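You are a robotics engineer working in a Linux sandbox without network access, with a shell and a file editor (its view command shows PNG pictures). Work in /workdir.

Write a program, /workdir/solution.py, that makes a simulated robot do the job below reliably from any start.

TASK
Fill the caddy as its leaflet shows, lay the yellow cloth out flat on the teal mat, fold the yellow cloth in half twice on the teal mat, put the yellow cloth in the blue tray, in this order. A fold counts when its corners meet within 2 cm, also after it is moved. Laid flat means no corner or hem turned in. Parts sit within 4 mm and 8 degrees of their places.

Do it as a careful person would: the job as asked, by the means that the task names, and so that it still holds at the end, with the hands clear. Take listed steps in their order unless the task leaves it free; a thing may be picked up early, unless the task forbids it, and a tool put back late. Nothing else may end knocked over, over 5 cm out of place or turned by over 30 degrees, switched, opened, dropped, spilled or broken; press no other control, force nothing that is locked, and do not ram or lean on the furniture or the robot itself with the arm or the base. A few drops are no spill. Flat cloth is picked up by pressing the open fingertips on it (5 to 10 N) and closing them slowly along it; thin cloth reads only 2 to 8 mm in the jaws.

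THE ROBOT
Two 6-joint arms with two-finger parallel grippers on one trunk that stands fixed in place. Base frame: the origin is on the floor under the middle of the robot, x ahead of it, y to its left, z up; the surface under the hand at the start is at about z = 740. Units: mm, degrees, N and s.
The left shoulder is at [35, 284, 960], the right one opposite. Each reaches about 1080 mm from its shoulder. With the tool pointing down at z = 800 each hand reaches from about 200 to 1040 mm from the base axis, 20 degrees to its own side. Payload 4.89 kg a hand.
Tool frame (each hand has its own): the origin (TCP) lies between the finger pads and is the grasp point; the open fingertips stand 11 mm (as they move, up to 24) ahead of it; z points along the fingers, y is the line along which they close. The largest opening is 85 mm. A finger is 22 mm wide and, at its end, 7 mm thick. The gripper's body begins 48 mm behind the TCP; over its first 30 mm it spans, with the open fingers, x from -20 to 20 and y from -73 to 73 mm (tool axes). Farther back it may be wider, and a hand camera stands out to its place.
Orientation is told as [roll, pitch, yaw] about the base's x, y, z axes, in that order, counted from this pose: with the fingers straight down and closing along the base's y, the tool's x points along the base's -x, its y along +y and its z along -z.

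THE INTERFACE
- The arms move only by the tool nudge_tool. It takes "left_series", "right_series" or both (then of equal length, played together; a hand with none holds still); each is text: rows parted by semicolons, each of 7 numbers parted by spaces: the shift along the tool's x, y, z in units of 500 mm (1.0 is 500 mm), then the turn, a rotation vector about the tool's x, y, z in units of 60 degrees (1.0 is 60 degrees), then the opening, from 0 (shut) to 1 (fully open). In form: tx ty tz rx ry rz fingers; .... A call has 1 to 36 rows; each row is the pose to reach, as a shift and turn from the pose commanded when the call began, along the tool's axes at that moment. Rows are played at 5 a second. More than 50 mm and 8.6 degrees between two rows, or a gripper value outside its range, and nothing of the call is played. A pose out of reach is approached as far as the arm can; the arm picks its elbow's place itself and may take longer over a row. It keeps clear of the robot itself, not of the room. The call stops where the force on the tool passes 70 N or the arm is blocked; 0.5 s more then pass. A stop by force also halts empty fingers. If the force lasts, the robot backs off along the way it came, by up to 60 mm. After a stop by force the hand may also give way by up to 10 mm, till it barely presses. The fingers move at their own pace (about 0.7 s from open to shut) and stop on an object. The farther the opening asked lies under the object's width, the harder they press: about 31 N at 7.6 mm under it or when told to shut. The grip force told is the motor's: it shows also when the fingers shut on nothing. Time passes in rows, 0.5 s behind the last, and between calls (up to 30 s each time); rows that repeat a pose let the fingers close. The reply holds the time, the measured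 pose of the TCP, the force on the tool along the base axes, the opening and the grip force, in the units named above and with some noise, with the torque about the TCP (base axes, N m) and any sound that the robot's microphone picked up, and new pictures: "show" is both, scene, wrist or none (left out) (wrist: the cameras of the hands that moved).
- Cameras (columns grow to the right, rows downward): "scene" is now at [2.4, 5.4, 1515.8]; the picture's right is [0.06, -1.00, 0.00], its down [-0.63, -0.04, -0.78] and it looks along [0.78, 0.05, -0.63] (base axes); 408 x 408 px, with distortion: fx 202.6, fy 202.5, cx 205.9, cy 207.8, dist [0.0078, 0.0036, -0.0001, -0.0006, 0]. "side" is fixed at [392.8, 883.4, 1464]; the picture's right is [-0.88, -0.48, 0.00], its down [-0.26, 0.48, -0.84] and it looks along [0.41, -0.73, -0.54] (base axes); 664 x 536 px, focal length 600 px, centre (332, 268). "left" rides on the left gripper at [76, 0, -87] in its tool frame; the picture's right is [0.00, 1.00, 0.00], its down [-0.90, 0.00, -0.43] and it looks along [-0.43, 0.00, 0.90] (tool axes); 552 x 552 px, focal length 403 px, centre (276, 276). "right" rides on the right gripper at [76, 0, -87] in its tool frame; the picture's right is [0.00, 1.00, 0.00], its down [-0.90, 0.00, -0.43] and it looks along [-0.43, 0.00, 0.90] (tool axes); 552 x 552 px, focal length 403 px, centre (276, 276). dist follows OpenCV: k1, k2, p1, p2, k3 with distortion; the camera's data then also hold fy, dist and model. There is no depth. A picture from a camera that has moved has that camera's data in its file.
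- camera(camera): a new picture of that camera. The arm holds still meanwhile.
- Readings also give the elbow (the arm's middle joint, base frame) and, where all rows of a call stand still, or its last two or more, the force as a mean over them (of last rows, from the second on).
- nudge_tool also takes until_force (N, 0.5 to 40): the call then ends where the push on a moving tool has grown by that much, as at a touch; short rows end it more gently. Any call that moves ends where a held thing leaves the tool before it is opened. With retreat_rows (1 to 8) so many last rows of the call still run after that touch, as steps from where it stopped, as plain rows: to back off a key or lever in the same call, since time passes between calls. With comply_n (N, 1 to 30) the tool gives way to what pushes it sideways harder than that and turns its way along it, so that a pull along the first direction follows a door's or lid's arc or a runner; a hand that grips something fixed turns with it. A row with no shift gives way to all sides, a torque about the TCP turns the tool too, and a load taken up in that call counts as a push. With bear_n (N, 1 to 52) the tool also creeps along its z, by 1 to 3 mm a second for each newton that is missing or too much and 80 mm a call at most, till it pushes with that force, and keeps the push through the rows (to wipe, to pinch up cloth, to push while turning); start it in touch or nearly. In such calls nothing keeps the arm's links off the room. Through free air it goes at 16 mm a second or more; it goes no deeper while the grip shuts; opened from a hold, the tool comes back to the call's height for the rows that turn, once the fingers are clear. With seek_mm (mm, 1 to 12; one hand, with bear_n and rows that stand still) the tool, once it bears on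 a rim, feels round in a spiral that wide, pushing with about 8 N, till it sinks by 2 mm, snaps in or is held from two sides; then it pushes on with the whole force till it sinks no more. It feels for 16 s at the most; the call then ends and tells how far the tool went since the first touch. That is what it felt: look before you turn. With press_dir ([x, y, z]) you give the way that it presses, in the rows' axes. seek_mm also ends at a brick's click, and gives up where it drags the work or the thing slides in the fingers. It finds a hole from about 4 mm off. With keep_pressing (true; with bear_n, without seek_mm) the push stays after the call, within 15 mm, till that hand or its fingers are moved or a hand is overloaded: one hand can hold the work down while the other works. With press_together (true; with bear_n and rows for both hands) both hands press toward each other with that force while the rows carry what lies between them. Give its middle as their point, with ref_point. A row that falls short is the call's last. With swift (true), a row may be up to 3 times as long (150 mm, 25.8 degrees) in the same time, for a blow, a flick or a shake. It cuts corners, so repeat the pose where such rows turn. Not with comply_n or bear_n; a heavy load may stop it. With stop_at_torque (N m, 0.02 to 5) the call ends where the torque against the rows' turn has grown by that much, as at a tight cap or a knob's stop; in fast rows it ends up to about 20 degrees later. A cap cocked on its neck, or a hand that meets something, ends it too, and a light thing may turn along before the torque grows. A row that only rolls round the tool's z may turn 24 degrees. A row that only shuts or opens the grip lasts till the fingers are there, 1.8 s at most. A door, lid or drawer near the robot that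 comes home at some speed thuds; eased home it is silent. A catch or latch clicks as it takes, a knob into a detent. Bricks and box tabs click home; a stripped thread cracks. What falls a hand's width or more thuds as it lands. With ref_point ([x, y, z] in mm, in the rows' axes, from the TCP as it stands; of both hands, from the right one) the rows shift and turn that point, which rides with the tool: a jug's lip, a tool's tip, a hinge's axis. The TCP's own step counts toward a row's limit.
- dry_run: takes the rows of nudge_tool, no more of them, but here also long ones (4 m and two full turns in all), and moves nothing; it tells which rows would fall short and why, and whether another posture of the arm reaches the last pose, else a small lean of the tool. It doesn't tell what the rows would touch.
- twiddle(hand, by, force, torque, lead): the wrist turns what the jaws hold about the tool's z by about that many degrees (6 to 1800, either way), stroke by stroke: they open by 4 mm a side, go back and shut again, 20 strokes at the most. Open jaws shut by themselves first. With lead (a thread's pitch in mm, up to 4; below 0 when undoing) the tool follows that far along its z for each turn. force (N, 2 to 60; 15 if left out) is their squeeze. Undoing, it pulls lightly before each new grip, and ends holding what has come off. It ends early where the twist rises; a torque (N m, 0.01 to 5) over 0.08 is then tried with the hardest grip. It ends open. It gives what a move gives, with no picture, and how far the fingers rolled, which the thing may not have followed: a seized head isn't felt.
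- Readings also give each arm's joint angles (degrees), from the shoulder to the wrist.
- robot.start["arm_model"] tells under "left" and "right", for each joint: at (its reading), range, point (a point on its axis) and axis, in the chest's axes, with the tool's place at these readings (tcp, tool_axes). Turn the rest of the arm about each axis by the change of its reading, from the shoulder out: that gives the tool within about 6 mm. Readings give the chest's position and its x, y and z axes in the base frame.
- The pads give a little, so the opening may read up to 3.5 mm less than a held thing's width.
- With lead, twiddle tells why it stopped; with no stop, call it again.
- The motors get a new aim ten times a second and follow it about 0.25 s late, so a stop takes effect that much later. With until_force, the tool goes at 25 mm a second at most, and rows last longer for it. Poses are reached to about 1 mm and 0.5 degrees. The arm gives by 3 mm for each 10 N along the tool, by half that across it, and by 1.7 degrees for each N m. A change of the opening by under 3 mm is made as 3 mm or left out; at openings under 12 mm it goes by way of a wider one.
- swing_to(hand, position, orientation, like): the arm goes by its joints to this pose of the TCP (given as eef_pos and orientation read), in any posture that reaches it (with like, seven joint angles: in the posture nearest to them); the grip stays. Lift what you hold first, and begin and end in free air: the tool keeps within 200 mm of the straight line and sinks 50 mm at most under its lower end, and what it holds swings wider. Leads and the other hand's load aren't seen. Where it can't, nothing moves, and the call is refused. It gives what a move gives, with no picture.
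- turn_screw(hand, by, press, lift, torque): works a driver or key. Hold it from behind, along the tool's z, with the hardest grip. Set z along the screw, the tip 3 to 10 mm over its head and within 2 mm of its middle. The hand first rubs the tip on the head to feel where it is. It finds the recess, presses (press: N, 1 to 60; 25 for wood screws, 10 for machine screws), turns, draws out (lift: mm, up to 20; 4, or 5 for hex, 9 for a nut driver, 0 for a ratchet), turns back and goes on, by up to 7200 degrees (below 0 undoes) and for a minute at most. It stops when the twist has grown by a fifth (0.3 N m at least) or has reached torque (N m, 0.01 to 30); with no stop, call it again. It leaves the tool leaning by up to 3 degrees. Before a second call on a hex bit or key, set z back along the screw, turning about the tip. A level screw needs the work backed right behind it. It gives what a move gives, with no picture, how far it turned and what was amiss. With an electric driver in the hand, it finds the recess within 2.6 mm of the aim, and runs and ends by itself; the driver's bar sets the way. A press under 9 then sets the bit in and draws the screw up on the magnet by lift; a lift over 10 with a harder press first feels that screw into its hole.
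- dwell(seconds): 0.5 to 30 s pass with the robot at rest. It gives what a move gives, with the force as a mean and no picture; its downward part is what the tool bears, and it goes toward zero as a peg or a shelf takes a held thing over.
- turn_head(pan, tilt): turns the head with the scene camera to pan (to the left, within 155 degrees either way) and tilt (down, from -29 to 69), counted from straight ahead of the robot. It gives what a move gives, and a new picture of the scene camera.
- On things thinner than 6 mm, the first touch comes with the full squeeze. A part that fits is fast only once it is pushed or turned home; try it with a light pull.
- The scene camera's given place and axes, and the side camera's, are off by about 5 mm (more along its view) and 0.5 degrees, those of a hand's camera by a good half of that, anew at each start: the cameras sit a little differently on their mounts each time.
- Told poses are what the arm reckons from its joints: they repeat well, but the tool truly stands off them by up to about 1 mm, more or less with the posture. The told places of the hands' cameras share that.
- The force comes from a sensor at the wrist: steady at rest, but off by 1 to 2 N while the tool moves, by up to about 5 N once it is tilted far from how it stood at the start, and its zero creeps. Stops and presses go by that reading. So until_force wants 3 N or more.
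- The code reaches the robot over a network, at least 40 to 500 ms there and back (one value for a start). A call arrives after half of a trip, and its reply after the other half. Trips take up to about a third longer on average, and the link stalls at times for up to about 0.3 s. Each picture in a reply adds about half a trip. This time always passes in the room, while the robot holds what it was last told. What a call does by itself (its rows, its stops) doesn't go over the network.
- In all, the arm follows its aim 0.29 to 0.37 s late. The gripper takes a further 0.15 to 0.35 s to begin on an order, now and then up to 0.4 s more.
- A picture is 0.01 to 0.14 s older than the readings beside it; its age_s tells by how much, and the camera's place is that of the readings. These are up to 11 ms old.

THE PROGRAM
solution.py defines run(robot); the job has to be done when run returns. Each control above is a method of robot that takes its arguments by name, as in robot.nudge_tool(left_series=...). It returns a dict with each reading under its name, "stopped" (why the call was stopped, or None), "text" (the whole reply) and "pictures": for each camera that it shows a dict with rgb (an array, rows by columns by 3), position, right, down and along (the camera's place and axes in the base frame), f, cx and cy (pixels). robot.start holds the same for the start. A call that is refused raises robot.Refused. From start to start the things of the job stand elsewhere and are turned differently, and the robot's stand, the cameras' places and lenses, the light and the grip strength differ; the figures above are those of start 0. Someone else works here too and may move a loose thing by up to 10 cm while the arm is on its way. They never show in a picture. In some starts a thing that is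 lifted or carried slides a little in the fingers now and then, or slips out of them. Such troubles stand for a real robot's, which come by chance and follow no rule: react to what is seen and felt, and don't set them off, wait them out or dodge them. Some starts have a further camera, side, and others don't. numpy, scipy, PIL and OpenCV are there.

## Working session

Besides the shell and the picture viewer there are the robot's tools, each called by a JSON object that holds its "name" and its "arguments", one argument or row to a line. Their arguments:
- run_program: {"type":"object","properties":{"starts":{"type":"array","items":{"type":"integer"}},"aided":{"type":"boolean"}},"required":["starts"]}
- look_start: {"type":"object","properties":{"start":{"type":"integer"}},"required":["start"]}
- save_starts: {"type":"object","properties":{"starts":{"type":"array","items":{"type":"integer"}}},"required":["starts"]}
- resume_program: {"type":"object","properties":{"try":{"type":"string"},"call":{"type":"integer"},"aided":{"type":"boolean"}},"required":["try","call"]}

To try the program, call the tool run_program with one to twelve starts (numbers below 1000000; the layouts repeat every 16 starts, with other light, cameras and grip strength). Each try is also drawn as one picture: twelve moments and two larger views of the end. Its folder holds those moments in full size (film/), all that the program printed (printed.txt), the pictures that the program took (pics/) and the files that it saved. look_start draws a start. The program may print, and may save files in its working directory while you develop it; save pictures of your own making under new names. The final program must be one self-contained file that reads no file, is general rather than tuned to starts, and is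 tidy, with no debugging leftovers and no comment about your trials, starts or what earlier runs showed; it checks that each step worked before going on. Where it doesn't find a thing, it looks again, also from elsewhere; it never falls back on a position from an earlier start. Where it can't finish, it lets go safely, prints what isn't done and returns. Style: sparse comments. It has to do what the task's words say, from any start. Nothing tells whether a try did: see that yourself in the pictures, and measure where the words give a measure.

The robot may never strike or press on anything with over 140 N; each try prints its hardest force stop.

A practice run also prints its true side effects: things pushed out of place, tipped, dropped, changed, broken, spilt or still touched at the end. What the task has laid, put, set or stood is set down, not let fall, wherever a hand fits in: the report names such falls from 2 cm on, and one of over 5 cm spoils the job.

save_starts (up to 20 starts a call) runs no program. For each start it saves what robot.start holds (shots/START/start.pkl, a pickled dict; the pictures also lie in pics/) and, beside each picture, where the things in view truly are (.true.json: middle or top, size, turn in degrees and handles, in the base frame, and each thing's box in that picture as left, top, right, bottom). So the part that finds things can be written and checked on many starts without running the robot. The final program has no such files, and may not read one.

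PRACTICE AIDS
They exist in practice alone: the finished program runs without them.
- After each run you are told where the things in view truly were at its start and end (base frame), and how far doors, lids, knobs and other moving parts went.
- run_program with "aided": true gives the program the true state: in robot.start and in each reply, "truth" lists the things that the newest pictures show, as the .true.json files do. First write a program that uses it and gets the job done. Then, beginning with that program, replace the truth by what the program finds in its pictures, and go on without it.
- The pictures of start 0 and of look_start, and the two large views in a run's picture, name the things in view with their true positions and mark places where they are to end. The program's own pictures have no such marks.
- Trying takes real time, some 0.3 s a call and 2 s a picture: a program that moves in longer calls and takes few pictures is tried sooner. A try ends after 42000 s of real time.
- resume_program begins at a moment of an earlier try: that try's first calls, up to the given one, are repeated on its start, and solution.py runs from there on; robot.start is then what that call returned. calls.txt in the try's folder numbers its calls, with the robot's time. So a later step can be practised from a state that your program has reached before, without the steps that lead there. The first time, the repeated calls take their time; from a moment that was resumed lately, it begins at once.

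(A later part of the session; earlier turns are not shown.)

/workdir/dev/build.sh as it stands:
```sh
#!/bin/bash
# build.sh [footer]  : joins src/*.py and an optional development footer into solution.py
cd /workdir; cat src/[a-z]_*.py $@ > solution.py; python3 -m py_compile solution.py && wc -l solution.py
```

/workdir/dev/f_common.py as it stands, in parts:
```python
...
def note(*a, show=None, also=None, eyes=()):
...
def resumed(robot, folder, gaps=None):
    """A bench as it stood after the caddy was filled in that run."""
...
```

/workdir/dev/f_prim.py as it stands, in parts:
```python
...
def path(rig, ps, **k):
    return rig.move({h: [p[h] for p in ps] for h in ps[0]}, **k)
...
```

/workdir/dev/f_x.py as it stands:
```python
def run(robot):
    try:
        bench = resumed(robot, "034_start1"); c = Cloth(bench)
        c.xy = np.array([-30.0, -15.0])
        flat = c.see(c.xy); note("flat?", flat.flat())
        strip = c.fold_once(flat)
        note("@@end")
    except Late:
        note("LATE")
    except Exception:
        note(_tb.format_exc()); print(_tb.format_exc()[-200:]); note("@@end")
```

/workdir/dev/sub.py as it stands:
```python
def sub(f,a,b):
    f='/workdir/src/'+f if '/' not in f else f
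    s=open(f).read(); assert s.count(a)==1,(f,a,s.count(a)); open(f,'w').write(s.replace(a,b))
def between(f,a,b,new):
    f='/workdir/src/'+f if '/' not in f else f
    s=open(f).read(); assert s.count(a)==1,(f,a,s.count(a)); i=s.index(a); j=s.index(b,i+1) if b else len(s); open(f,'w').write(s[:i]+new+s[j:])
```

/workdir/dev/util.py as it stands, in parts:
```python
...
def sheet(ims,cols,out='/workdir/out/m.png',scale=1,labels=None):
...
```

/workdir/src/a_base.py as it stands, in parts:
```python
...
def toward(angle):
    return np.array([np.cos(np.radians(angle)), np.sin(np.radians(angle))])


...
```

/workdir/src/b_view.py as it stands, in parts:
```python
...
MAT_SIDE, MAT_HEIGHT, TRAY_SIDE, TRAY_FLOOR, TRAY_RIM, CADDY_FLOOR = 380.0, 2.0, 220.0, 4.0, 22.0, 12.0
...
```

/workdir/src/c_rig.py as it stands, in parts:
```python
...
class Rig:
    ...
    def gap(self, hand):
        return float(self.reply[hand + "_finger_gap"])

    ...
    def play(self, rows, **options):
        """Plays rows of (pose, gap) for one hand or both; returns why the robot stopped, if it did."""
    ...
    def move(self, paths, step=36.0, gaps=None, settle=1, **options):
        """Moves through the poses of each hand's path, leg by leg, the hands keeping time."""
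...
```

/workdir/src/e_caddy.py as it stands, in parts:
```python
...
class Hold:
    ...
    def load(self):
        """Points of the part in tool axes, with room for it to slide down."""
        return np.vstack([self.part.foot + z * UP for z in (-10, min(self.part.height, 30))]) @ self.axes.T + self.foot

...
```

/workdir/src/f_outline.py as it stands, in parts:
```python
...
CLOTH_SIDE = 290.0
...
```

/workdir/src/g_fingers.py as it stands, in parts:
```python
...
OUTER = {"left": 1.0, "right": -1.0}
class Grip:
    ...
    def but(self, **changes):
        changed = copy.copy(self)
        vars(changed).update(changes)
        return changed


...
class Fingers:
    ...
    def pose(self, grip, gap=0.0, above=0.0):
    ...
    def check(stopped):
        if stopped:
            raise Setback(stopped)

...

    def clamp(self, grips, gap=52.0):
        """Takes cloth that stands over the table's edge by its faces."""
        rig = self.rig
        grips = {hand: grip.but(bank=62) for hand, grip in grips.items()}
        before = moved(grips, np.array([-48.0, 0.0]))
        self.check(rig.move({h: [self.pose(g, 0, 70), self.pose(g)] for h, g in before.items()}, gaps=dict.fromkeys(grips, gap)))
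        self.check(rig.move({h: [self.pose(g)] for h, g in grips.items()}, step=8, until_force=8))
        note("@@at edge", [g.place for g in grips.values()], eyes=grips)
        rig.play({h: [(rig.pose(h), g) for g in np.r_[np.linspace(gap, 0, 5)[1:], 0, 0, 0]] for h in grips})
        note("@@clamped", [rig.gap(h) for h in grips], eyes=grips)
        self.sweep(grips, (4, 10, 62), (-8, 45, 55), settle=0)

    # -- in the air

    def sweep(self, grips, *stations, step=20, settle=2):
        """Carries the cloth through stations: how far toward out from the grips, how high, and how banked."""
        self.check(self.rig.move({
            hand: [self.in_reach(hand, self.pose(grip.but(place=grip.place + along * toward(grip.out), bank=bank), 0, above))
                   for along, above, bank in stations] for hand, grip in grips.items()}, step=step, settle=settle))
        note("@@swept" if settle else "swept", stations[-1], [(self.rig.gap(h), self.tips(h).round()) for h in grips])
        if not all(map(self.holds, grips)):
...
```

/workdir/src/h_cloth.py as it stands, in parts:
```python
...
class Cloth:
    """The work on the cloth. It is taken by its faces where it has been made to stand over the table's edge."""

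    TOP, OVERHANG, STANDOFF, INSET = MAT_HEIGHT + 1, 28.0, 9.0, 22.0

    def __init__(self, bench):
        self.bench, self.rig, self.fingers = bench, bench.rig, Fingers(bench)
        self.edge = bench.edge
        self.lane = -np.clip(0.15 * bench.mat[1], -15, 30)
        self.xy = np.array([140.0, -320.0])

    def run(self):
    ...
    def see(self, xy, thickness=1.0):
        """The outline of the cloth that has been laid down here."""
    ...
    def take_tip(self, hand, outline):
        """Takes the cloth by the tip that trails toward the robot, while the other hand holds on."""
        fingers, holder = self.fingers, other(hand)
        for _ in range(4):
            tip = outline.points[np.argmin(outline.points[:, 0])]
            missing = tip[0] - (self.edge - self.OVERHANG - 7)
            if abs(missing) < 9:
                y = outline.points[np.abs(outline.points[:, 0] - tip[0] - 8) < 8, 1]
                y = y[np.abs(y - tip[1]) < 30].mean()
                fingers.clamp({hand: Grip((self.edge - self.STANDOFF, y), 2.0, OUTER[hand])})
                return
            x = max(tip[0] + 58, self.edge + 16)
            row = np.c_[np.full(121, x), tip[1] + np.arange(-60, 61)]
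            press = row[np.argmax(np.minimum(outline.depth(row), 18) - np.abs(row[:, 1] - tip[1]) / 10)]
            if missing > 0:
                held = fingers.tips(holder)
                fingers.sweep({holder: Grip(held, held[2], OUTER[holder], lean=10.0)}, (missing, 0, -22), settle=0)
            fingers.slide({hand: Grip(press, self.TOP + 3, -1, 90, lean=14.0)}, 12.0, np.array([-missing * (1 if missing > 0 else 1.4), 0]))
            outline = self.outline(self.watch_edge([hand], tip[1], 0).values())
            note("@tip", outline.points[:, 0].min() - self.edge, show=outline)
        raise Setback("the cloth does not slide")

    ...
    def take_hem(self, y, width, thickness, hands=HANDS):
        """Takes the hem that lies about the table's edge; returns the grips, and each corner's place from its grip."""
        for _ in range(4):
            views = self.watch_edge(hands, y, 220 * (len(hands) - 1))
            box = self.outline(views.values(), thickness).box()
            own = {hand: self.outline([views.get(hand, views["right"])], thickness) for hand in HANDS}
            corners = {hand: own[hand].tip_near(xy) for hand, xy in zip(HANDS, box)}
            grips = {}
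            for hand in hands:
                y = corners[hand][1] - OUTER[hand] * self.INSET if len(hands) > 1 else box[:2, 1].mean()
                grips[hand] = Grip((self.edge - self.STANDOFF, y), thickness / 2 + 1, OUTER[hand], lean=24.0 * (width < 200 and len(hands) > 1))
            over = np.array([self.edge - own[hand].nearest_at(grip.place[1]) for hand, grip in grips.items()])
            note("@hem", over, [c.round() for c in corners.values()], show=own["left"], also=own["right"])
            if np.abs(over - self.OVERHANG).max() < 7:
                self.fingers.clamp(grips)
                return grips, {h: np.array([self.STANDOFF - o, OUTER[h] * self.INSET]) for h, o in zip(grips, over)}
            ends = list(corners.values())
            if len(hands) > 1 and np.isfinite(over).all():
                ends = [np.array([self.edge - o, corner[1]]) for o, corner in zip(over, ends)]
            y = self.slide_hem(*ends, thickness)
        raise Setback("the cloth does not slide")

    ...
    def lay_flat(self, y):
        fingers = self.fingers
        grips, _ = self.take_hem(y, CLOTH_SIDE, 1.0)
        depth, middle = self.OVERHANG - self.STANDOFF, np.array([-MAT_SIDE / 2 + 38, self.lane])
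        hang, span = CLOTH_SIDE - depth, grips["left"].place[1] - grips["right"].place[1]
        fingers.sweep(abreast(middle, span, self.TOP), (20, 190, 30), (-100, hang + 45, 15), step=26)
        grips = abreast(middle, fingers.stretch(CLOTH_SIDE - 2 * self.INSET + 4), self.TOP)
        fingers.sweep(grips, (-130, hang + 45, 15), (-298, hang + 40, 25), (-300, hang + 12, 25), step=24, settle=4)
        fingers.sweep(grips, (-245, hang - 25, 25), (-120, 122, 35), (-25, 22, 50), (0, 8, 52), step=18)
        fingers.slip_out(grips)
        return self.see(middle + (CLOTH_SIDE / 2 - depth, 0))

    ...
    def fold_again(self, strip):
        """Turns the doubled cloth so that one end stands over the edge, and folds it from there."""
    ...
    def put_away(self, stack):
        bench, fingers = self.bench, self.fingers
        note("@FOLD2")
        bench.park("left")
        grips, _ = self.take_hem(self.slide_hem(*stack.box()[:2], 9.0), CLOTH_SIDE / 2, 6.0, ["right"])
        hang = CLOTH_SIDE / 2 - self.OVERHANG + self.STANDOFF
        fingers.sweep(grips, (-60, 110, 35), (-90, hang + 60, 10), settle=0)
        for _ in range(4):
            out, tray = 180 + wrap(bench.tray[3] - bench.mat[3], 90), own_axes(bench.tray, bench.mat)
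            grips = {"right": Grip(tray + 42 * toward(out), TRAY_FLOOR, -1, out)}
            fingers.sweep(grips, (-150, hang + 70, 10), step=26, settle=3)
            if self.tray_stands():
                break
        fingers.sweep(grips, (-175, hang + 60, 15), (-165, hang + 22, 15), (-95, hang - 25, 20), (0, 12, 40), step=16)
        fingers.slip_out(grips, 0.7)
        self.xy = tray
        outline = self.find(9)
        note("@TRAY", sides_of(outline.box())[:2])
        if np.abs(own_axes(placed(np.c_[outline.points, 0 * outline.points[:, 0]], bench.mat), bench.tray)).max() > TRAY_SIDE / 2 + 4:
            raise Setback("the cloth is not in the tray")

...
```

View /workdir/out/m.png

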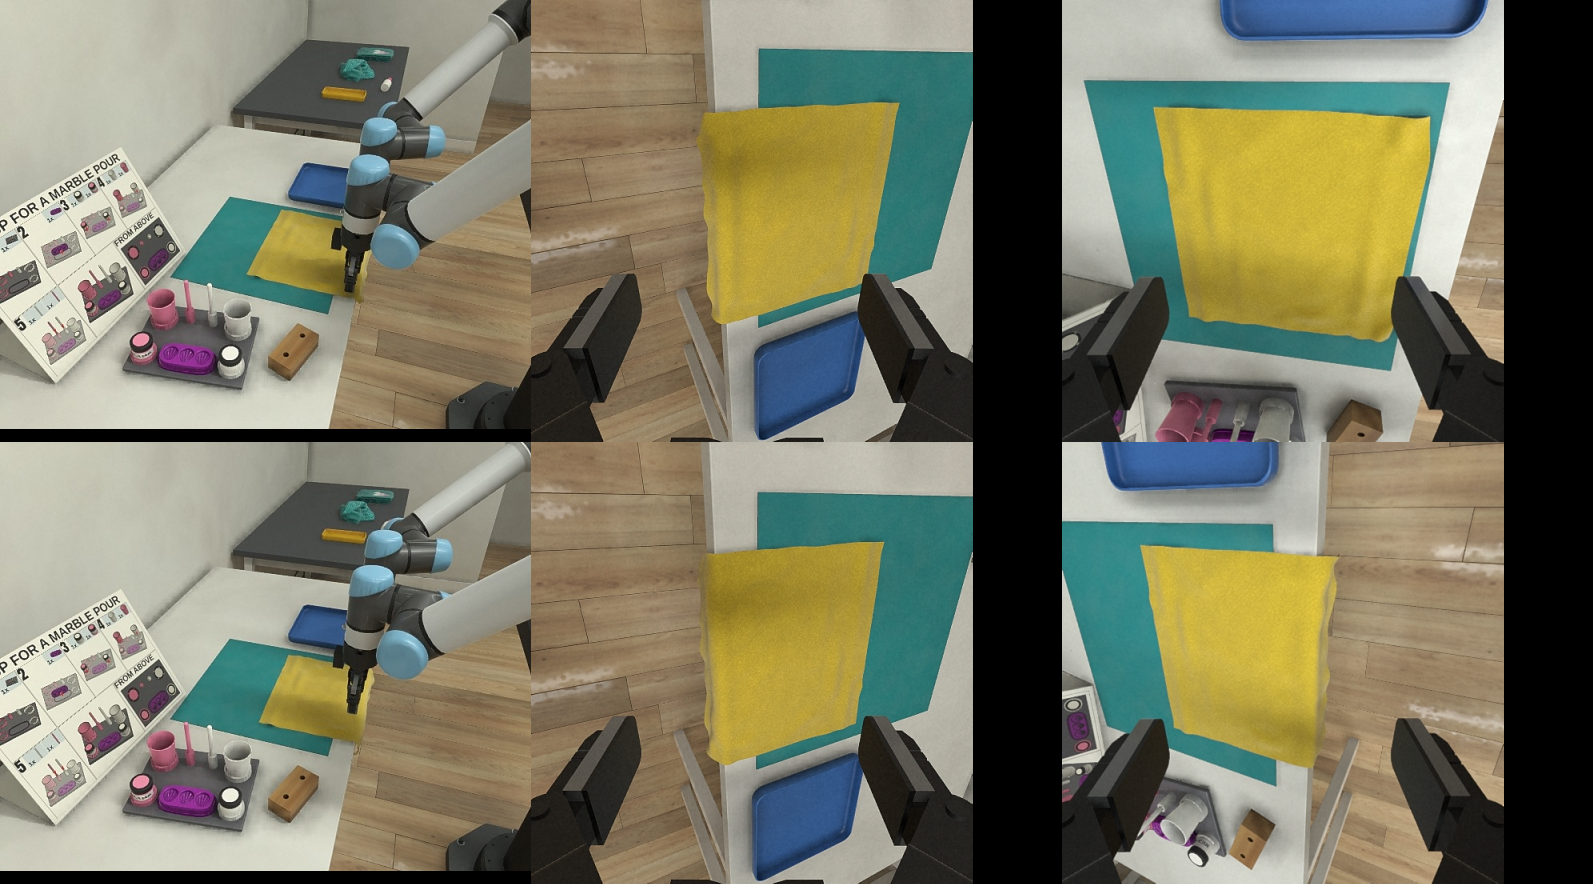

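```bash
cd /workdir; cat dev/sub.py; PYTHONPATH=dev python3 - <<'EOF'
from sub import *
between('src/g_fingers.py','    def clamp(self','    # -- in the air','''    def clamp(self, grips, gap=66.0, bank=62.0):
        """Takes cloth that droops over the table's edge by its faces: the lower finger comes up under it."""
        rig = self.rig

        def poses(*stations):
            return {hand: [self.pose(grip.but(place=grip.place + (g / 2 * toward(bank)[0] - out, 0), bank=bank), g,
                                     g / 2 * toward(bank)[1] + above) for out, above, g in stations]
                    for hand, grip in grips.items()}

        self.check(rig.move(poses((45, 40, gap), (45, -42, gap)), gaps=dict.fromkeys(grips, gap)))
        self.check(rig.move(poses((0, -42, gap)), step=8, until_force=8))
        note("@@under", [g.place for g in grips.values()], eyes=grips)
        self.check(rig.move(poses((0, 0, gap)), step=7, settle=0))
        note("@@scooped", eyes=grips)
        gaps = np.r_[np.linspace(gap, 0, 7)[1:], 0, 0, 0]
        rig.play({hand: list(zip(way, gaps)) for hand, way in poses(*[(0, 0, g) for g in gaps]).items()})
        note("@@clamped", [rig.gap(h) for h in grips], eyes=grips)
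        self.sweep(grips, (2, 10, bank), (-8, 45, 55), settle=0)

''')
sub('src/h_cloth.py','TOP, OVERHANG, STANDOFF, INSET = MAT_HEIGHT + 1, 28.0, 9.0, 22.0','TOP, OVERHANG, STANDOFF, INSET = MAT_HEIGHT + 1, 23.0, 3.5, 20.0')
sub('src/h_cloth.py','if np.abs(over - self.OVERHANG).max() < 7:','if np.abs(over - self.OVERHANG).max() < 10:')
sub('src/h_cloth.py','{h: np.array([self.STANDOFF - o, OUTER[h] * self.INSET]) for h, o in zip(grips, over)}','{h: np.array([self.STANDOFF - self.OVERHANG, OUTER[h] * self.INSET]) for h in grips}')
sub('src/h_cloth.py','thickness / 2 + 1, OUTER[hand]','2.0, OUTER[hand]')
EOF
dev/build.sh dev/f_common.py dev/f_x.py
```

```text
def sub(f,a,b):
    f='/workdir/src/'+f if '/' not in f else f
    s=open(f).read(); assert s.count(a)==1,(f,a,s.count(a)); open(f,'w').write(s.replace(a,b))
def between(f,a,b,new):
    f='/workdir/src/'+f if '/' not in f else f
    s=open(f).read(); assert s.count(a)==1,(f,a,s.count(a)); i=s.index(a); j=s.index(b,i+1) if b else len(s); open(f,'w').write(s[:i]+new+s[j:])
1875 solution.py
```

{"name": "resume_program", "arguments": {
  "try": "034_start1",
  "call": 332,
  "aided": true
}}

```text
start 1: the program ran to its end; ended at 694 s after 50 calls; force stops 0; side effects: none; picture: runs/037_start1/film.png
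truly, at the start (base frame, mm): pouring caddy middle [867.0, 452.0, 762.0], turned -172.0 degrees; three-well mould middle [768.0, 32.0, 750.0], turned -7.0 degrees; pink silicone cup middle [750.0, 111.0, 773.0], turned 74.0 degrees; pink mica pot middle [704.0, -55.0, 762.0], turned 145.0 degrees; pink stirring rod middle [663.0, 392.0, 800.0], turned -19.0 degrees; white silicone cup middle [860.0, 281.0, 773.0], turned 78.0 degrees; white mica pot middle [760.0, 190.0, 762.0], turned -24.0 degrees; white stirring rod middle [681.0, 445.0, 800.0], turned -19.0 degrees; yellow cloth middle [964.0, -273.0, 759.0], its own corners [[906.0, -261.0, 741.0], [949.0, -367.0, 741.0], [938.0, -366.0, 764.0], [1051.0, -158.0, 741.0]], 28% lying open; teal mat top [820.0, 100.0, 742.0], turned -90.0 degrees; pour tray top [730.0, -235.0, 744.0], turned -90.0 degrees; blue tray middle [730.0, -235.0, 751.0], turned -90.0 degrees; rod block middle [672.0, 418.0, 757.0], turned -109.0 degrees
truly, at the end (base frame, mm): pouring caddy middle [867.0, 452.0, 762.0], turned -172.0 degrees; three-well mould middle [861.0, 497.0, 760.0], turned -172.0 degrees; pink silicone cup middle [950.0, 421.0, 783.0], turned 91.0 degrees; pink mica pot middle [945.0, 510.0, 772.0], turned -168.0 degrees; pink stirring rod middle [897.0, 405.0, 807.0], turned 19.0 degrees; white silicone cup middle [794.0, 399.0, 783.0], turned 85.0 degrees; white mica pot middle [775.0, 487.0, 772.0], turned 24.0 degrees; white stirring rod middle [850.0, 399.0, 807.0], turned 29.0 degrees; yellow cloth middle [722.0, 77.0, 744.0], its own corners [[667.0, -67.0, 745.0], [662.0, 205.0, 743.0], [650.0, 222.0, 743.0], [651.0, -69.0, 743.0]], 51% lying open; teal mat top [820.0, 100.0, 742.0], turned -90.0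 degrees; pour tray top [730.0, -235.0, 744.0], turned -90.0 degrees; blue tray middle [730.0, -235.0, 751.0], turned -90.0 degrees; rod block middle [672.0, 418.0, 757.0], turned -109.0 degrees
```

```bash
cd /workdir; grep -v "^ " runs/037_start1/log.txt | cut -c1-260; python3 -c "
import sys,re,glob; sys.path.insert(0,'dev')
from util import *
d='runs/037_start1/'
L=sorted(glob.glob(d+'p_*_left.jpg'));R=sorted(glob.glob(d+'p_*_right.jpg'))
sheet(L+R,len(L),scale=.58,labels=[x[-14:] for x in L+R])
"
```

```text
[3 632s 5r] @see 1.01 True [296 295] [283 286 293 286] [(88, 2, (1.0)), (95, 1, (1.0)), (100, 2, (0.9)), (104, 1, (0.8))] | T -178,-160,5 -179,127,3 106,131,5 109,-163,3 o=0.97 d=287,285,294,287,407,409
[3 632s 5r] flat? True | 
[3 632s 5r] @FLAT | T -178,-160,5 -179,127,3 106,131,5 109,-163,3 o=0.97 d=287,285,294,287,407,409
[5 639s 11r] pressed [((2.67), [-0.5, 0.1, 5.3]), ((2.77), [-1.3, -1.1, 5.9])] | 
[6 642s 22r] @@slid [-86.6 -0.4] -0.49 None [([-222.8, 83.9, -0.9], [1.8, -0.2, 4.2]), ([-222.8, -115.2, -0.9], [1.8, 0 , 4.5])] | T -254,-157,-23 -247,116,-7 24,128,5 22,-166,3 o=0.95 d=274,272,294,277,399,390
[11 648s 30r] @hem [21.2 19.5] [[-254, 130], [-254, -158]] | T -252,-157,-25 -242,117,-13 23,128,5 21,-166,3 o=0.94 d=274,266,294,275,397,387
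[13 654s 34r] @@under [[-244 , 109.7], [-244 , -138.5]] | T -252,-157,-25 -242,117,-13 23,128,5 21,-166,3 o=0.94 d=274,266,294,275,397,387
[16 656s 39r] @@scooped | T -248,-158,3 -243,121,5 23,128,5 21,-166,3 o=0.95 d=279,266,294,269,394,390
[27 668s 67r] @@clamped [2.3, 4.0] | T -252,-155,8 -246,114,3 23,128,5 21,-166,3 o=0.95 d=269,269,294,273,395,387
[30 670s 74r] swept (-8, 45, 55) [(2.0, [-236, 109, 46]), (2.0, [-235, -139, 47])] | 
[31 674s 90r] @@swept (28, (280.5), 0) [(2.0, [-177, 110, 284]), (2.0, [-176, -139, 283])] | T -177,-156,289 -177,114,287 -170,122,9 -156,-164,19 o=0.11 d=270,278,287,271,395,387
[33 680s 110r] @@swept ((-100.5), (121.5), -8) [(2.0, [-48, 108, 124]), (2.0, [-48, -139, 125])] | T -47,-156,131 -48,112,128 -172,123,3 -163,-172,3 o=0.5 d=268,176,295,173,331,331
[35 680s 111r] @lower left ([-1.4, -7.1], [-169.4, 122.1], (1.0)) | T -47,-156,131 -48,112,128 -172,123,3 -163,-172,3 o=0.5 d=268,176,295,173,331,331
[36 680s 112r] @lower right ([7.2, -11.9], [-160.8, -170.9], (1.0)) | T -47,-156,131 -48,112,128 -172,123,3 -163,-172,3 o=0.5 d=268,176,295,173,331,331
[37 684s 126r] @@swept (-30, 48, 42) [(2.0, [-120, 102, 51]), (2.0, [-112, -147, 50])] | T -115,-165,54 -121,106,52 -171,122,3 -164,-172,3 o=0.5 d=271,72,294,71,297,286
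[38 684s 128r] @@near | T -115,-165,54 -121,106,52 -171,122,3 -164,-172,3 o=0.5 d=271,72,294,71,297,286
[41 686s 141r] @@swept (0, 10.0, 50) [(2.0, [-149, 100, 13]), (2.0, [-142, -147, 13])] | T -146,-165,17 -151,104,15 -171,122,3 -170,-169,3 o=0.5 d=269,29,291,28,288,274
[42 686s 143r] @@placed | T -145,-165,17 -151,104,15 -171,122,3 -170,-169,3 o=0.5 d=269,29,291,29,289,274
[49 693s 154r] @see 0.5 True [297 146.5] [287 145 298 144] [(88, 3, (1.0)), (87, 2, (1.0)), (97, 1, (1.0)), (92, 2, (1.0))] | T -154,-167,5 -159,105,3 -171,122,3 -170,-169,3 o=0.51 d=272,21,291,16,290,274
[49 693s 154r] @@end | T -154,-167,5 -159,105,3 -171,122,3 -170,-169,3 o=0.51 d=272,21,291,16,290,274
```

View /workdir/out/m.png

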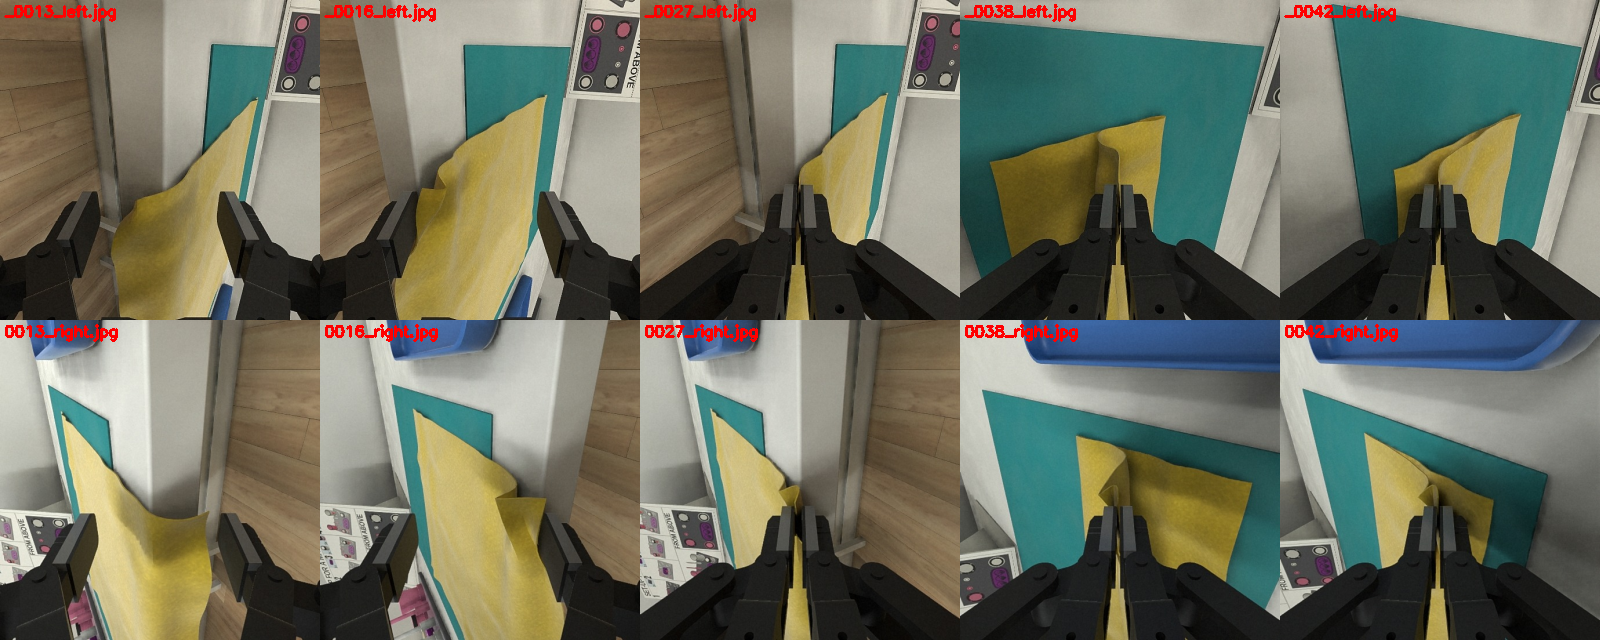

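```bash
cd /workdir; tail -3 runs/037_start1/calls.txt; PYTHONPATH=dev python3 - <<'EOF'
from sub import *
sub('g_fingers.py','self.check(rig.move(poses((0, 0, gap)), step=7, settle=0))','self.check(rig.move(poses((0, -17, gap), (8, 0, gap)), step=7, settle=0))')
sub('g_fingers.py','gaps = np.r_[np.linspace(gap, 0, 7)[1:], 0, 0, 0]','gaps = np.r_[np.linspace(gap, 0, 4)[1:], 0]')
sub('g_fingers.py','poses(*[(0, 0, g) for g in gaps])','poses(*[(8, 0, g) for g in gaps])')
sub('g_fingers.py','self.sweep(grips, (2, 10, bank), (-8, 45, 55), settle=0)','self.sweep(grips, (8, 10, bank), (-8, 45, 55), settle=0)')
sub('h_cloth.py','TOP, OVERHANG, STANDOFF, INSET = MAT_HEIGHT + 1, 23.0, 3.5, 20.0','TOP, OVERHANG, STANDOFF, DEPTH, INSET = MAT_HEIGHT + 1, 23.0, 3.0, 9.0, 20.0')
sub('h_cloth.py','np.array([self.STANDOFF - self.OVERHANG, OUTER[h] * self.INSET])','np.array([-self.DEPTH, OUTER[h] * self.INSET])')
sub('h_cloth.py','depth, middle = self.OVERHANG - self.STANDOFF, np','depth, middle = self.DEPTH, np')
sub('h_cloth.py','hang = CLOTH_SIDE / 2 - self.OVERHANG + self.STANDOFF','hang = CLOTH_SIDE / 2 - self.DEPTH')
EOF
cat > dev/f_x.py <<'EOF'
def run(robot):
    try:
        bench = resumed(robot, "034_start1"); c = Cloth(bench)
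        strip = c.see(np.array([-90.0, -20.0]), 3)
        c.put_away(c.fold_again(strip))
        note("@@end")
    except Late:
        note("LATE")
    except Exception:
        note(_tb.format_exc()); print(_tb.format_exc()[-200:]); note("@@end")
EOF
dev/build.sh dev/f_common.py dev/f_x.py
```

```text
380 693.3 s camera
381 693.4 s camera
382 693.6 s camera
1874 solution.py
```

{"name": "resume_program", "arguments": {
  "try": "037_start1",
  "call": 382,
  "aided": true
}}

```text
start 1: the program ran to its end; ended at 849 s after 88 calls; force stops 0; side effects: none; picture: runs/038_start1/film.png
truly, at the start (base frame, mm): pouring caddy middle [867.0, 452.0, 762.0], turned -172.0 degrees; three-well mould middle [768.0, 32.0, 750.0], turned -7.0 degrees; pink silicone cup middle [750.0, 111.0, 773.0], turned 74.0 degrees; pink mica pot middle [704.0, -55.0, 762.0], turned 145.0 degrees; pink stirring rod middle [663.0, 392.0, 800.0], turned -19.0 degrees; white silicone cup middle [860.0, 281.0, 773.0], turned 78.0 degrees; white mica pot middle [760.0, 190.0, 762.0], turned -24.0 degrees; white stirring rod middle [681.0, 445.0, 800.0], turned -19.0 degrees; yellow cloth middle [964.0, -273.0, 759.0], its own corners [[906.0, -261.0, 741.0], [949.0, -367.0, 741.0], [938.0, -366.0, 764.0], [1051.0, -158.0, 741.0]], 28% lying open; teal mat top [820.0, 100.0, 742.0], turned -90.0 degrees; pour tray top [730.0, -235.0, 744.0], turned -90.0 degrees; blue tray middle [730.0, -235.0, 751.0], turned -90.0 degrees; rod block middle [672.0, 418.0, 757.0], turned -109.0 degrees
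truly, at the end (base frame, mm): pouring caddy middle [867.0, 452.0, 762.0], turned -172.0 degrees; three-well mould middle [861.0, 497.0, 760.0], turned -172.0 degrees; pink silicone cup middle [950.0, 421.0, 783.0], turned 91.0 degrees; pink mica pot middle [945.0, 510.0, 772.0], turned -168.0 degrees; pink stirring rod middle [897.0, 405.0, 807.0], turned 19.0 degrees; white silicone cup middle [794.0, 399.0, 783.0], turned 85.0 degrees; white mica pot middle [775.0, 487.0, 772.0], turned 24.0 degrees; white stirring rod middle [850.0, 399.0, 807.0], turned 29.0 degrees; yellow cloth middle [760.0, -240.0, 753.0], its own corners [[687.0, -171.0, 747.0], [740.0, -219.0, 749.0], [685.0, -165.0, 745.0], [686.0, -163.0, 746.0]], 26% lying open; teal mat top [820.0, 100.0, 742.0], turned -90.0 degrees; pour tray top [730.0, -235.0, 744.0], turned -90.0 degrees; rod block middle [672.0, 418.0, 757.0], turned -109.0 degrees; blue tray middle [730.0, -235.0, 751.0], turned -90.0 degrees
.fold_again(strip))
    ~~~~~~~~~~^^^^^^^^^^^^^^^^^^^^^
  File "solution.py", line 1761, in put_away
    raise Setback("the cloth is not in the tray")
<run_path>.Setback: the cloth is not in the tray
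```

```bash
cd /workdir; grep -v "^ " runs/038_start1/log.txt | cut -c1-260; python3 -c "
import sys,re,glob; sys.path.insert(0,'dev')
from util import *
d='runs/038_start1/'
L=sorted(glob.glob(d+'o_*.jpg')+glob.glob(d+'p_*_left.jpg')+glob.glob(d+'p_*_right.jpg'),key=lambda x:x.split('/')[-1][2:])
sheet(L[:24],6,scale=.48,labels=[x.split('/')[-1] for x in L])
"
```

```text
[3 695s 173r] @see 0.5 True [297.7 146.3] [288 145 298 144] [(87, 3, (1.0)), (87, 2, (1.0)), (96, 1, (1.0)), (92, 2, (1.0))] | T -154,-167,5 -159,105,3 -171,122,3 -170,-169,3 o=0.51 d=272,21,291,16,290,274
[3 695s 173r] @FOLD1 | T -154,-167,5 -159,105,3 -171,122,3 -170,-169,3 o=0.51 d=272,21,291,16,290,274
[6 705s 190r] pressed [((6.04), [0 , -0.1, 1 ]), ((5.30), [-0.3, 0 , -0.9])] | 
[7 711s 223r] @@slid [-11.7 -1.1] -90.49 None [([-212.7, -14.9, -4.5], [0.2, -1.8, 4.9]), ([-0.7, -14.5, -3.1], [-0.8, 1.6, 4.1])] | T -264,30,-2 11,50,4 28,64,3 -267,49,-5 o=0.5 d=276,22,295,19,294,278
[12 718s 234r] @hem [26.1 23 ] [[-268, 59], [-263, -98]] | T -262,32,-8 11,50,3 28,64,3 -264,51,-13 o=0.5 d=274,22,293,20,292,275
[14 724s 240r] @@under [[-243.5, 38.7], [-243.5, -77.6]] | T -262,32,-8 11,50,3 28,64,3 -264,51,-13 o=0.5 d=274,22,293,20,292,275
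[17 727s 249r] @@scooped | T -265,30,12 11,50,3 28,64,3 -267,48,14 o=0.51 d=277,22,296,18,295,278
[23 732s 270r] @@clamped [1.6, 2.0] | T -265,31,12 11,50,3 28,64,3 -265,49,12 o=0.51 d=277,22,294,18,295,276
[26 734s 279r] swept (-8, 45, 55) [(1.6, [-236, 39, 49]), (2.0, [-236, -78, 50])] | 
[27 739s 306r] @@swept (28, (291.0), 0) [(1.6, [-196, 43, 301]), (2.0, [-195, -72, 301])] | T -195,36,315 -197,32,32 -205,65,20 -196,54,317 o=0.06 d=283,36,297,18,297,286
[29 744s 334r] @@swept ((-111.0), (132.0), -8) [(1.6, [-56, 43, 141]), (2.0, [-57, -73, 140])] | T -53,36,156 -147,48,6 -184,66,3 -53,54,158 o=0.28 d=177,41,203,18,204,179
[31 744s 335r] @lower left ([-4.1, 3.6], [-180.1, 66.8], (0.75)) | T -53,36,156 -147,48,6 -184,66,3 -53,54,158 o=0.28 d=177,41,203,18,204,179
[32 744s 337r] @lower right ([-15.6, 17.7], [-191.6, -75.4], (0.92)) | T -53,36,156 -147,48,6 -184,66,3 -53,54,158 o=0.28 d=177,41,203,18,204,179
[33 748s 364r] @@swept (-30, 48, 42) [(1.6, [-142, 50, 56]), (2.0, [-152, -66, 57])] | T -153,44,68 -147,49,5 -183,66,3 -152,62,68 o=0.27 d=63,40,72,18,75,65
[34 748s 366r] @@near | T -153,44,68 -147,49,5 -183,66,3 -152,62,68 o=0.27 d=63,40,72,18,75,65
[37 751s 383r] @@swept (0, 12.0, 50) [(1.6, [-172, 53, 20]), (2.0, [-181, -62, 20])] | T -184,47,31 -151,50,5 -187,66,8 -183,64,31 o=0.26 d=42,40,23,17,30,44
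[38 751s 385r] @@placed | T -184,47,31 -151,50,5 -187,66,8 -183,64,31 o=0.26 d=42,40,23,17,30,44
[45 759s 399r] @see 0.25 True [149.8 152.7] [137 145 153 146] [(80, 5, (0.8)), (94, 3, (1.0)), (94, 1, (1.0)), (86, 1, (1.0))] | T -188,48,8 -150,51,4 -186,67,3 -190,68,4 o=0.26 d=38,39,4,20,20,43
[45 759s 399r] @FOLD2 | T -188,48,8 -150,51,4 -186,67,3 -190,68,4 o=0.26 d=38,39,4,20,20,43
[48 771s 411r] pressed [((8.40), [-0.2, 0 , 0.2])] | 
[49 773s 421r] @@slid [-73.9 1 ] 1.39 None [([-222.2, -7.8, -7.7], [1.4, 0.1, 3.3])] | T -250,45,4 -211,51,1 -247,67,0 -251,68,1 o=0.27 d=40,39,4,23,23,43
[53 780s 430r] @hem [12] [[-253, 65], [-252, -78]] | T -250,45,4 -211,51,2 -247,67,0 -251,68,1 o=0.27 d=40,39,4,23,23,43
[55 787s 438r] pressed [((4.40), [-0.4, 0.7, 0.2])] | 
[56 788s 442r] @@slid [-11.1 -0.3] -0.45 None [([-222 , -6.9, -8 ], [1.5, 0 , 6.4])] | T -258,44,4 -219,50,1 -255,66,1 -258,67,1 o=0.27 d=40,39,3,23,22,43
[60 794s 448r] @hem [21] [[-262, 63], [-263, -81]] | T -258,44,3 -219,50,2 -255,65,-2 -259,66,-1 o=0.27 d=39,39,4,22,22,43
[62 800s 453r] @@under [[-243.5, -8.3]] | T -258,44,3 -219,50,2 -255,65,-2 -259,66,-1 o=0.27 d=39,39,4,22,22,43
[64 802s 457r] @@scooped | T -258,44,4 -219,50,2 -256,65,-1 -259,66,0 o=0.27 d=40,40,3,22,22,43
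[66 804s 468r] @@clamped [2.3] | T -267,42,11 -229,49,5 -264,61,-9 -266,61,-9 o=0.26 d=39,40,2,28,28,41
[68 806s 473r] swept (-8, 45, 55) [(2.3, [-236, -9, 47])] | 
[69 809s 484r] swept (-90, 196.0, 10) [(2.3, [-153, -8, 198])] | 
[70 813s 504r] @@swept (-150, 206.0, 10) [(2.3, [19, -334, 211])] | T -4,-274,208 -10,-295,32 -31,-293,201 -25,-281,203 o=0.1 d=177,170,14,23,34,172
[72 813s 505r] @tray [0.4 0 0 -0.1 0 0 ] (1.0, 0.38) | T -3,-274,208 -10,-295,32 -31,-293,201 -25,-281,203 o=0.1 d=177,170,14,24,35,172
[73 818s 541r] @@swept (0, 12, 40) [(2.3, [-133, -335, 16])] | T -135,-271,8 -81,-320,8 -137,-265,5 -136,-263,5 o=0.26 d=73,79,2,9,7,79
[87 848s 574r] @find 5 0.26 | T -134,-271,7 -81,-319,9 -136,-265,5 -135,-263,6 o=0.26 d=72,77,2,8,7,78
[87 848s 574r] @TRAY [148.7 161.2] | T -134,-271,7 -81,-319,9 -136,-265,5 -135,-263,6 o=0.26 d=72,77,2,8,7,78
[87 848s 574r] Traceback (most recent call last):
<run_path>.Setback: the cloth is not in the tray
[87 848s 575r] @@end | T -134,-271,7 -81,-319,9 -136,-265,5 -135,-263,6 o=0.26 d=72,77,2,8,7,78
```

View /workdir/out/m.png

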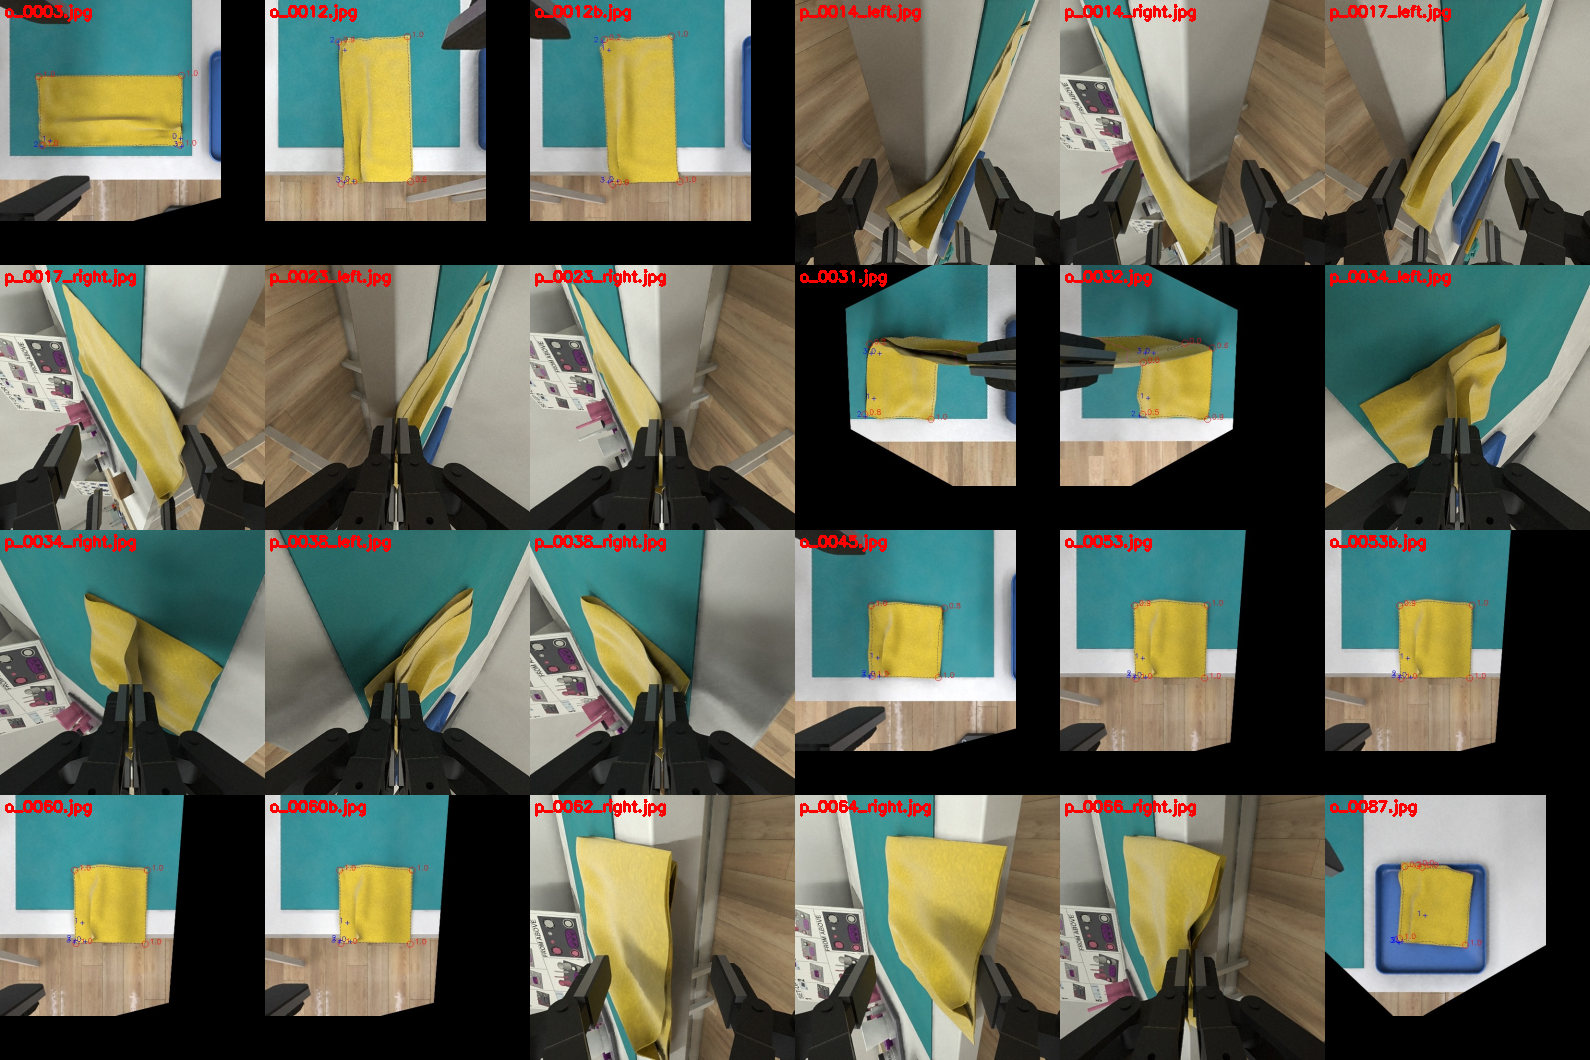

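```bash
cd /workdir; cat dev/mock.py; python3 -c "
import pickle,numpy as np
s=pickle.load(open('runs/035_start0/state.pkl','rb'))
np.set_printoptions(suppress=True,precision=2)
for h in ('left','right'):
  m=s['start']['arm_model'][h]
  print(h,{k:np.array(v) for k,v in m.items() if k in('at','point','axis','tcp')})
"
```

```text
import sys,pickle,time,traceback; sys.path.insert(0,'/workdir/dev')
from util import *
from scipy.spatial.transform import Rotation as Ro
N=load(); globals().update(N); VERB=len(sys.argv)>2
N['note']=lambda *a,**k: VERB and print(*[str(x)[:150] for x in a]) if str(a[0]) not in('press','closed','stretch') else None
def box(c,a,b): return np.array(c)+np.array([[-1,1],[-1,-1],[1,-1],[1,1]])*[a/2,b/2]
class Mock:
    def __init__(s,start):
        s.start=pickle.load(open(f'/workdir/shots/{start}/start.pkl','rb')); s.T=truth(start); s.y0=s.T['teal mat']['top'][1]
        s.P={h:pose_of(s.start[h+'_eef_pos']) for h in HANDS}; s.g={h:85. for h in HANDS}; s.n=0; s.arms={h:Arm(s.start,h) for h in HANDS}; s.t=0; s.bad={}; s.taut=335
    def rep(s,stopped=None):
        r={'stopped':stopped,'text':''}
        for h in HANDS:
            p=s.P[h]; tip=backed(p,-tip_ahead(s.g[h]))[2]-11*abs(axes_of(p)[2,0])
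            r.update({h+'_eef_pos':p[:3],h+'_orientation':[p[5],-p[4],p[3]],h+'_finger_gap':max(s.g[h],2.),h+'_wrist_force':[0,0,max(0,743-tip)/.3*(p[0]>585)],h+'_ft_torque':[0,0,0],h+'_gripper_force':0})
        return r
    def flag(s,what,v):
        k=(what,'/'.join(f'{f.name}:{f.lineno}' for f in traceback.extract_stack() if f.name not in('<module>','one','run','nudge_tool','flag','play','move','go','g','spread','check'))[-60:]); s.bad[k]=round(min(s.bad.get(k,1e9),v))
    def nudge_tool(s,until_force=None,**k):
        s.n+=1; R={h:np.array([list(map(float,r.split())) for r in k[h+'_series'].split(';')]) for h in HANDS if h+'_series' in k}; P0=dict(s.P)
        n=len(next(iter(R.values()))); assert n<=36 and all(len(r)==n for r in R.values()); s.t+=.8
        for i in range(n):
            s.t+=.2
            for h in R:
                r=R[h][i]; A=axes_of(P0[h]); last=s.P[h]
                p=pose_with(P0[h][:3]+A@r[:3]*500,A@Ro.from_rotvec(r[3:6]*60,degrees=True).as_matrix())
                assert norm(p[:3]-last[:3])<=50 and np.degrees(Ro.from_matrix(axes_of(p).T@axes_of(last)).magnitude())<=8.6,(p,last)
                sp,roll=s.arms[h].solve(p)
                if sp<0 or abs(roll)>170: s.flag('REACH'+h,min(sp,170-abs(roll)))
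                s.P[h]=p; s.g[h]=r[6]*85
                if p[2]<950 and p[0]>600 and (c:=s.b.clearance([p],round(s.g[h],-1))[0])<8: s.flag('room'+h,c)
            B=[hand_balls(50)[-5:] for h in HANDS]; W=[b[:,:3]@axes_of(s.P[h]).T+s.P[h][:3] for b,h in zip(B,HANDS)]
            d=(np.linalg.norm(W[0][:,None]-W[1],axis=2)-B[0][:,3:]-B[1][:,3]).min()
            if d<35: s.flag('hands',d)
            if until_force and (any(s.rep()[h+'_wrist_force'][2]>3 for h in R) or len(R)>1 and s.P['left'][2]>1000 and norm(s.P['left'][:3]-s.P['right'][:3])>s.taut): return s.rep('force')
        return s.rep()
    def camera(s,camera):
        p=s.P[camera]; A=axes_of(p); C=A@CAMERA_AXES; pos=p[:3]+A@CAMERA
        pic=dict(rgb=np.full((552,552,3),200,np.uint8),position=pos,right=C[:,0],down=C[:,1],along=C[:,2],f=403.,cx=276.,cy=276.)
        v=View(pic)
        for poly,z,col in ((box((820,s.y0),380,380),742,(30,130,130)),(box((730,s.y0-335),220,220),755,(40,80,170)),(s.c+(820,s.y0),743,(210,180,50))):
            cv2.fillPoly(pic['rgb'],[(v.project(np.c_[poly,np.full(len(poly),z)])*16).astype(np.int32)],col,cv2.LINE_AA,4)
        return {**s.rep(),'pictures':{camera:pic}}
def one(start):
    m=Mock(start); b=m.b=Bench(m); T=m.T; y0=m.y0; b.rig.gains={h:np.ones(3) for h in HANDS}; b.rig.mounts={h:np.zeros(6) for h in HANDS}
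    b.mat=stand((820,y0),740); b.tray=stand((730,y0-335),740); b.edge=-240.
    b.caddy=stand(T["pouring caddy"]["centre"],740,T["pouring caddy"]["yaw"]); b.block=stand(T["rod block"]["centre"],740,T["rod block"]["yaw"])
    for p in b.parts: w=placed(p.seat,b.caddy); p.where=stand(w,w[2],b.caddy[3])
    c=np.array(T['yellow cloth']['own_corners'])[:,:2]-(820,y0); m.c=np.array([c[3],c[3]+80*toward(heading(c[0]-c[3])-15),c[0],c[1],c[1]+(60,40),c[3]+(35,-90)])
    C=Cloth(b); F=C.fingers; yc=C.lane
    def hook(o,name,fn,before=False):
        f=getattr(o,name)
        def g(*a,**k):
            if before: fn(*a,**k)
            r=f(*a,**k)
            if not before: fn(*a,**k)
            return r
        setattr(o,name,g)
    def put(c): m.c=np.array(c,float)
    hook(C,'take_heap',lambda o:put(np.array([(30,0),(-110,60),(-160,55),(-215,10),(-150,-60)])+(0,yc-50)))
    seq=iter([np.array([(0,160),(-215,20),(0,-160)])+(0,yc-20),box((-135,yc-20),275,275)])
    def trailed(): put(next(seq)); m.taut=260
    hook(C,'trail',trailed)
    def slid(p,gap,shift,angle=0): mid=middle_of(p); put((m.c-mid)@spin(angle)[:2,:2].T+mid+shift); print('slide',shift.round(),round(angle),end='; ')
    hook(F,'slide',slid)
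    seen=iter([box((-25,yc),288,288),box((-77,yc),146,290),box((-98,yc),148,148)])
    hook(C,'see',lambda *a:(put(next(seen)),print('see',m.n,round(m.t),end='; ')),True)
    lows=iter([None,box((-65,yc),160,290),box((-85,yc),160,146),box((-90,-335),148,148)])
    def took(*a):
        c=next(lows)
        if c is not None: put(c)
    hook(C,'take_hem',took)
    sd=C.set_down
    def set_down():
        if sys.exc_info()[0]: traceback.print_exc(limit=-2); raise SystemExit
        sd()
    C.set_down=set_down
    t=time.time(); C.run(); b.park('right'); print('\nstart',start,y0,'ok',m.n,round(m.t),round(time.time()-t))
    for k,v in m.bad.items(): print('   ',*k,v)
if __name__=='__main__':
    for s in sys.argv[1].split(','): one(int(s))
left {'at': array([ 10.63,  10.21,   0.  ,  91.94, 102.12,  89.99,  10.64]), 'point': array([[ 60. , 420. ,   0. ],
       [ 34.6, 284.4,   0. ],
       [ 34.6, 284.4,   0. ],
       [132.7, 399.2, 418.3],
       [509.4, 328.5, 335.8],
       [486. , 203.7, 335.8],
       [584.2, 185.3, 235.8]]), 'axis': array([[ 0.  ,  0.  , -1.  ],
       [ 0.18,  0.98,  0.  ],
       [ 0.  ,  0.  ,  0.  ],
       [ 0.18,  0.98,  0.  ],
       [-0.18, -0.98,  0.  ],
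       [ 0.98, -0.18, -0.  ],
       [ 0.  ,  0.  ,  1.  ]]), 'tcp': array([584.1, 185.2,  93.7])}
right {'at': array([-6.89,  6.9 ,  0.  , 92.52, 99.49, 90.06, -6.84]), 'point': array([[  60. , -420. ,    0. ],
       [  76.6, -283. ,    0. ],
       [  76.6, -283. ,    0. ],
       [ 111.5, -419.2,  421.9],
       [ 495.4, -465.6,  357.8],
       [ 510.7, -339.5,  357.8],
       [ 610.1, -351.6,  257.9]]), 'axis': array([[ 0.  ,  0.  ,  1.  ],
       [ 0.12,  0.99,  0.  ],
       [ 0.  ,  0.  ,  0.  ],
       [ 0.12,  0.99,  0.  ],
       [-0.12, -0.99,  0.  ],
       [-0.99,  0.12, -0.  ],
       [ 0.  , -0.  , -1.  ]]), 'tcp': array([ 610.2, -351.8,  115.9])}
```

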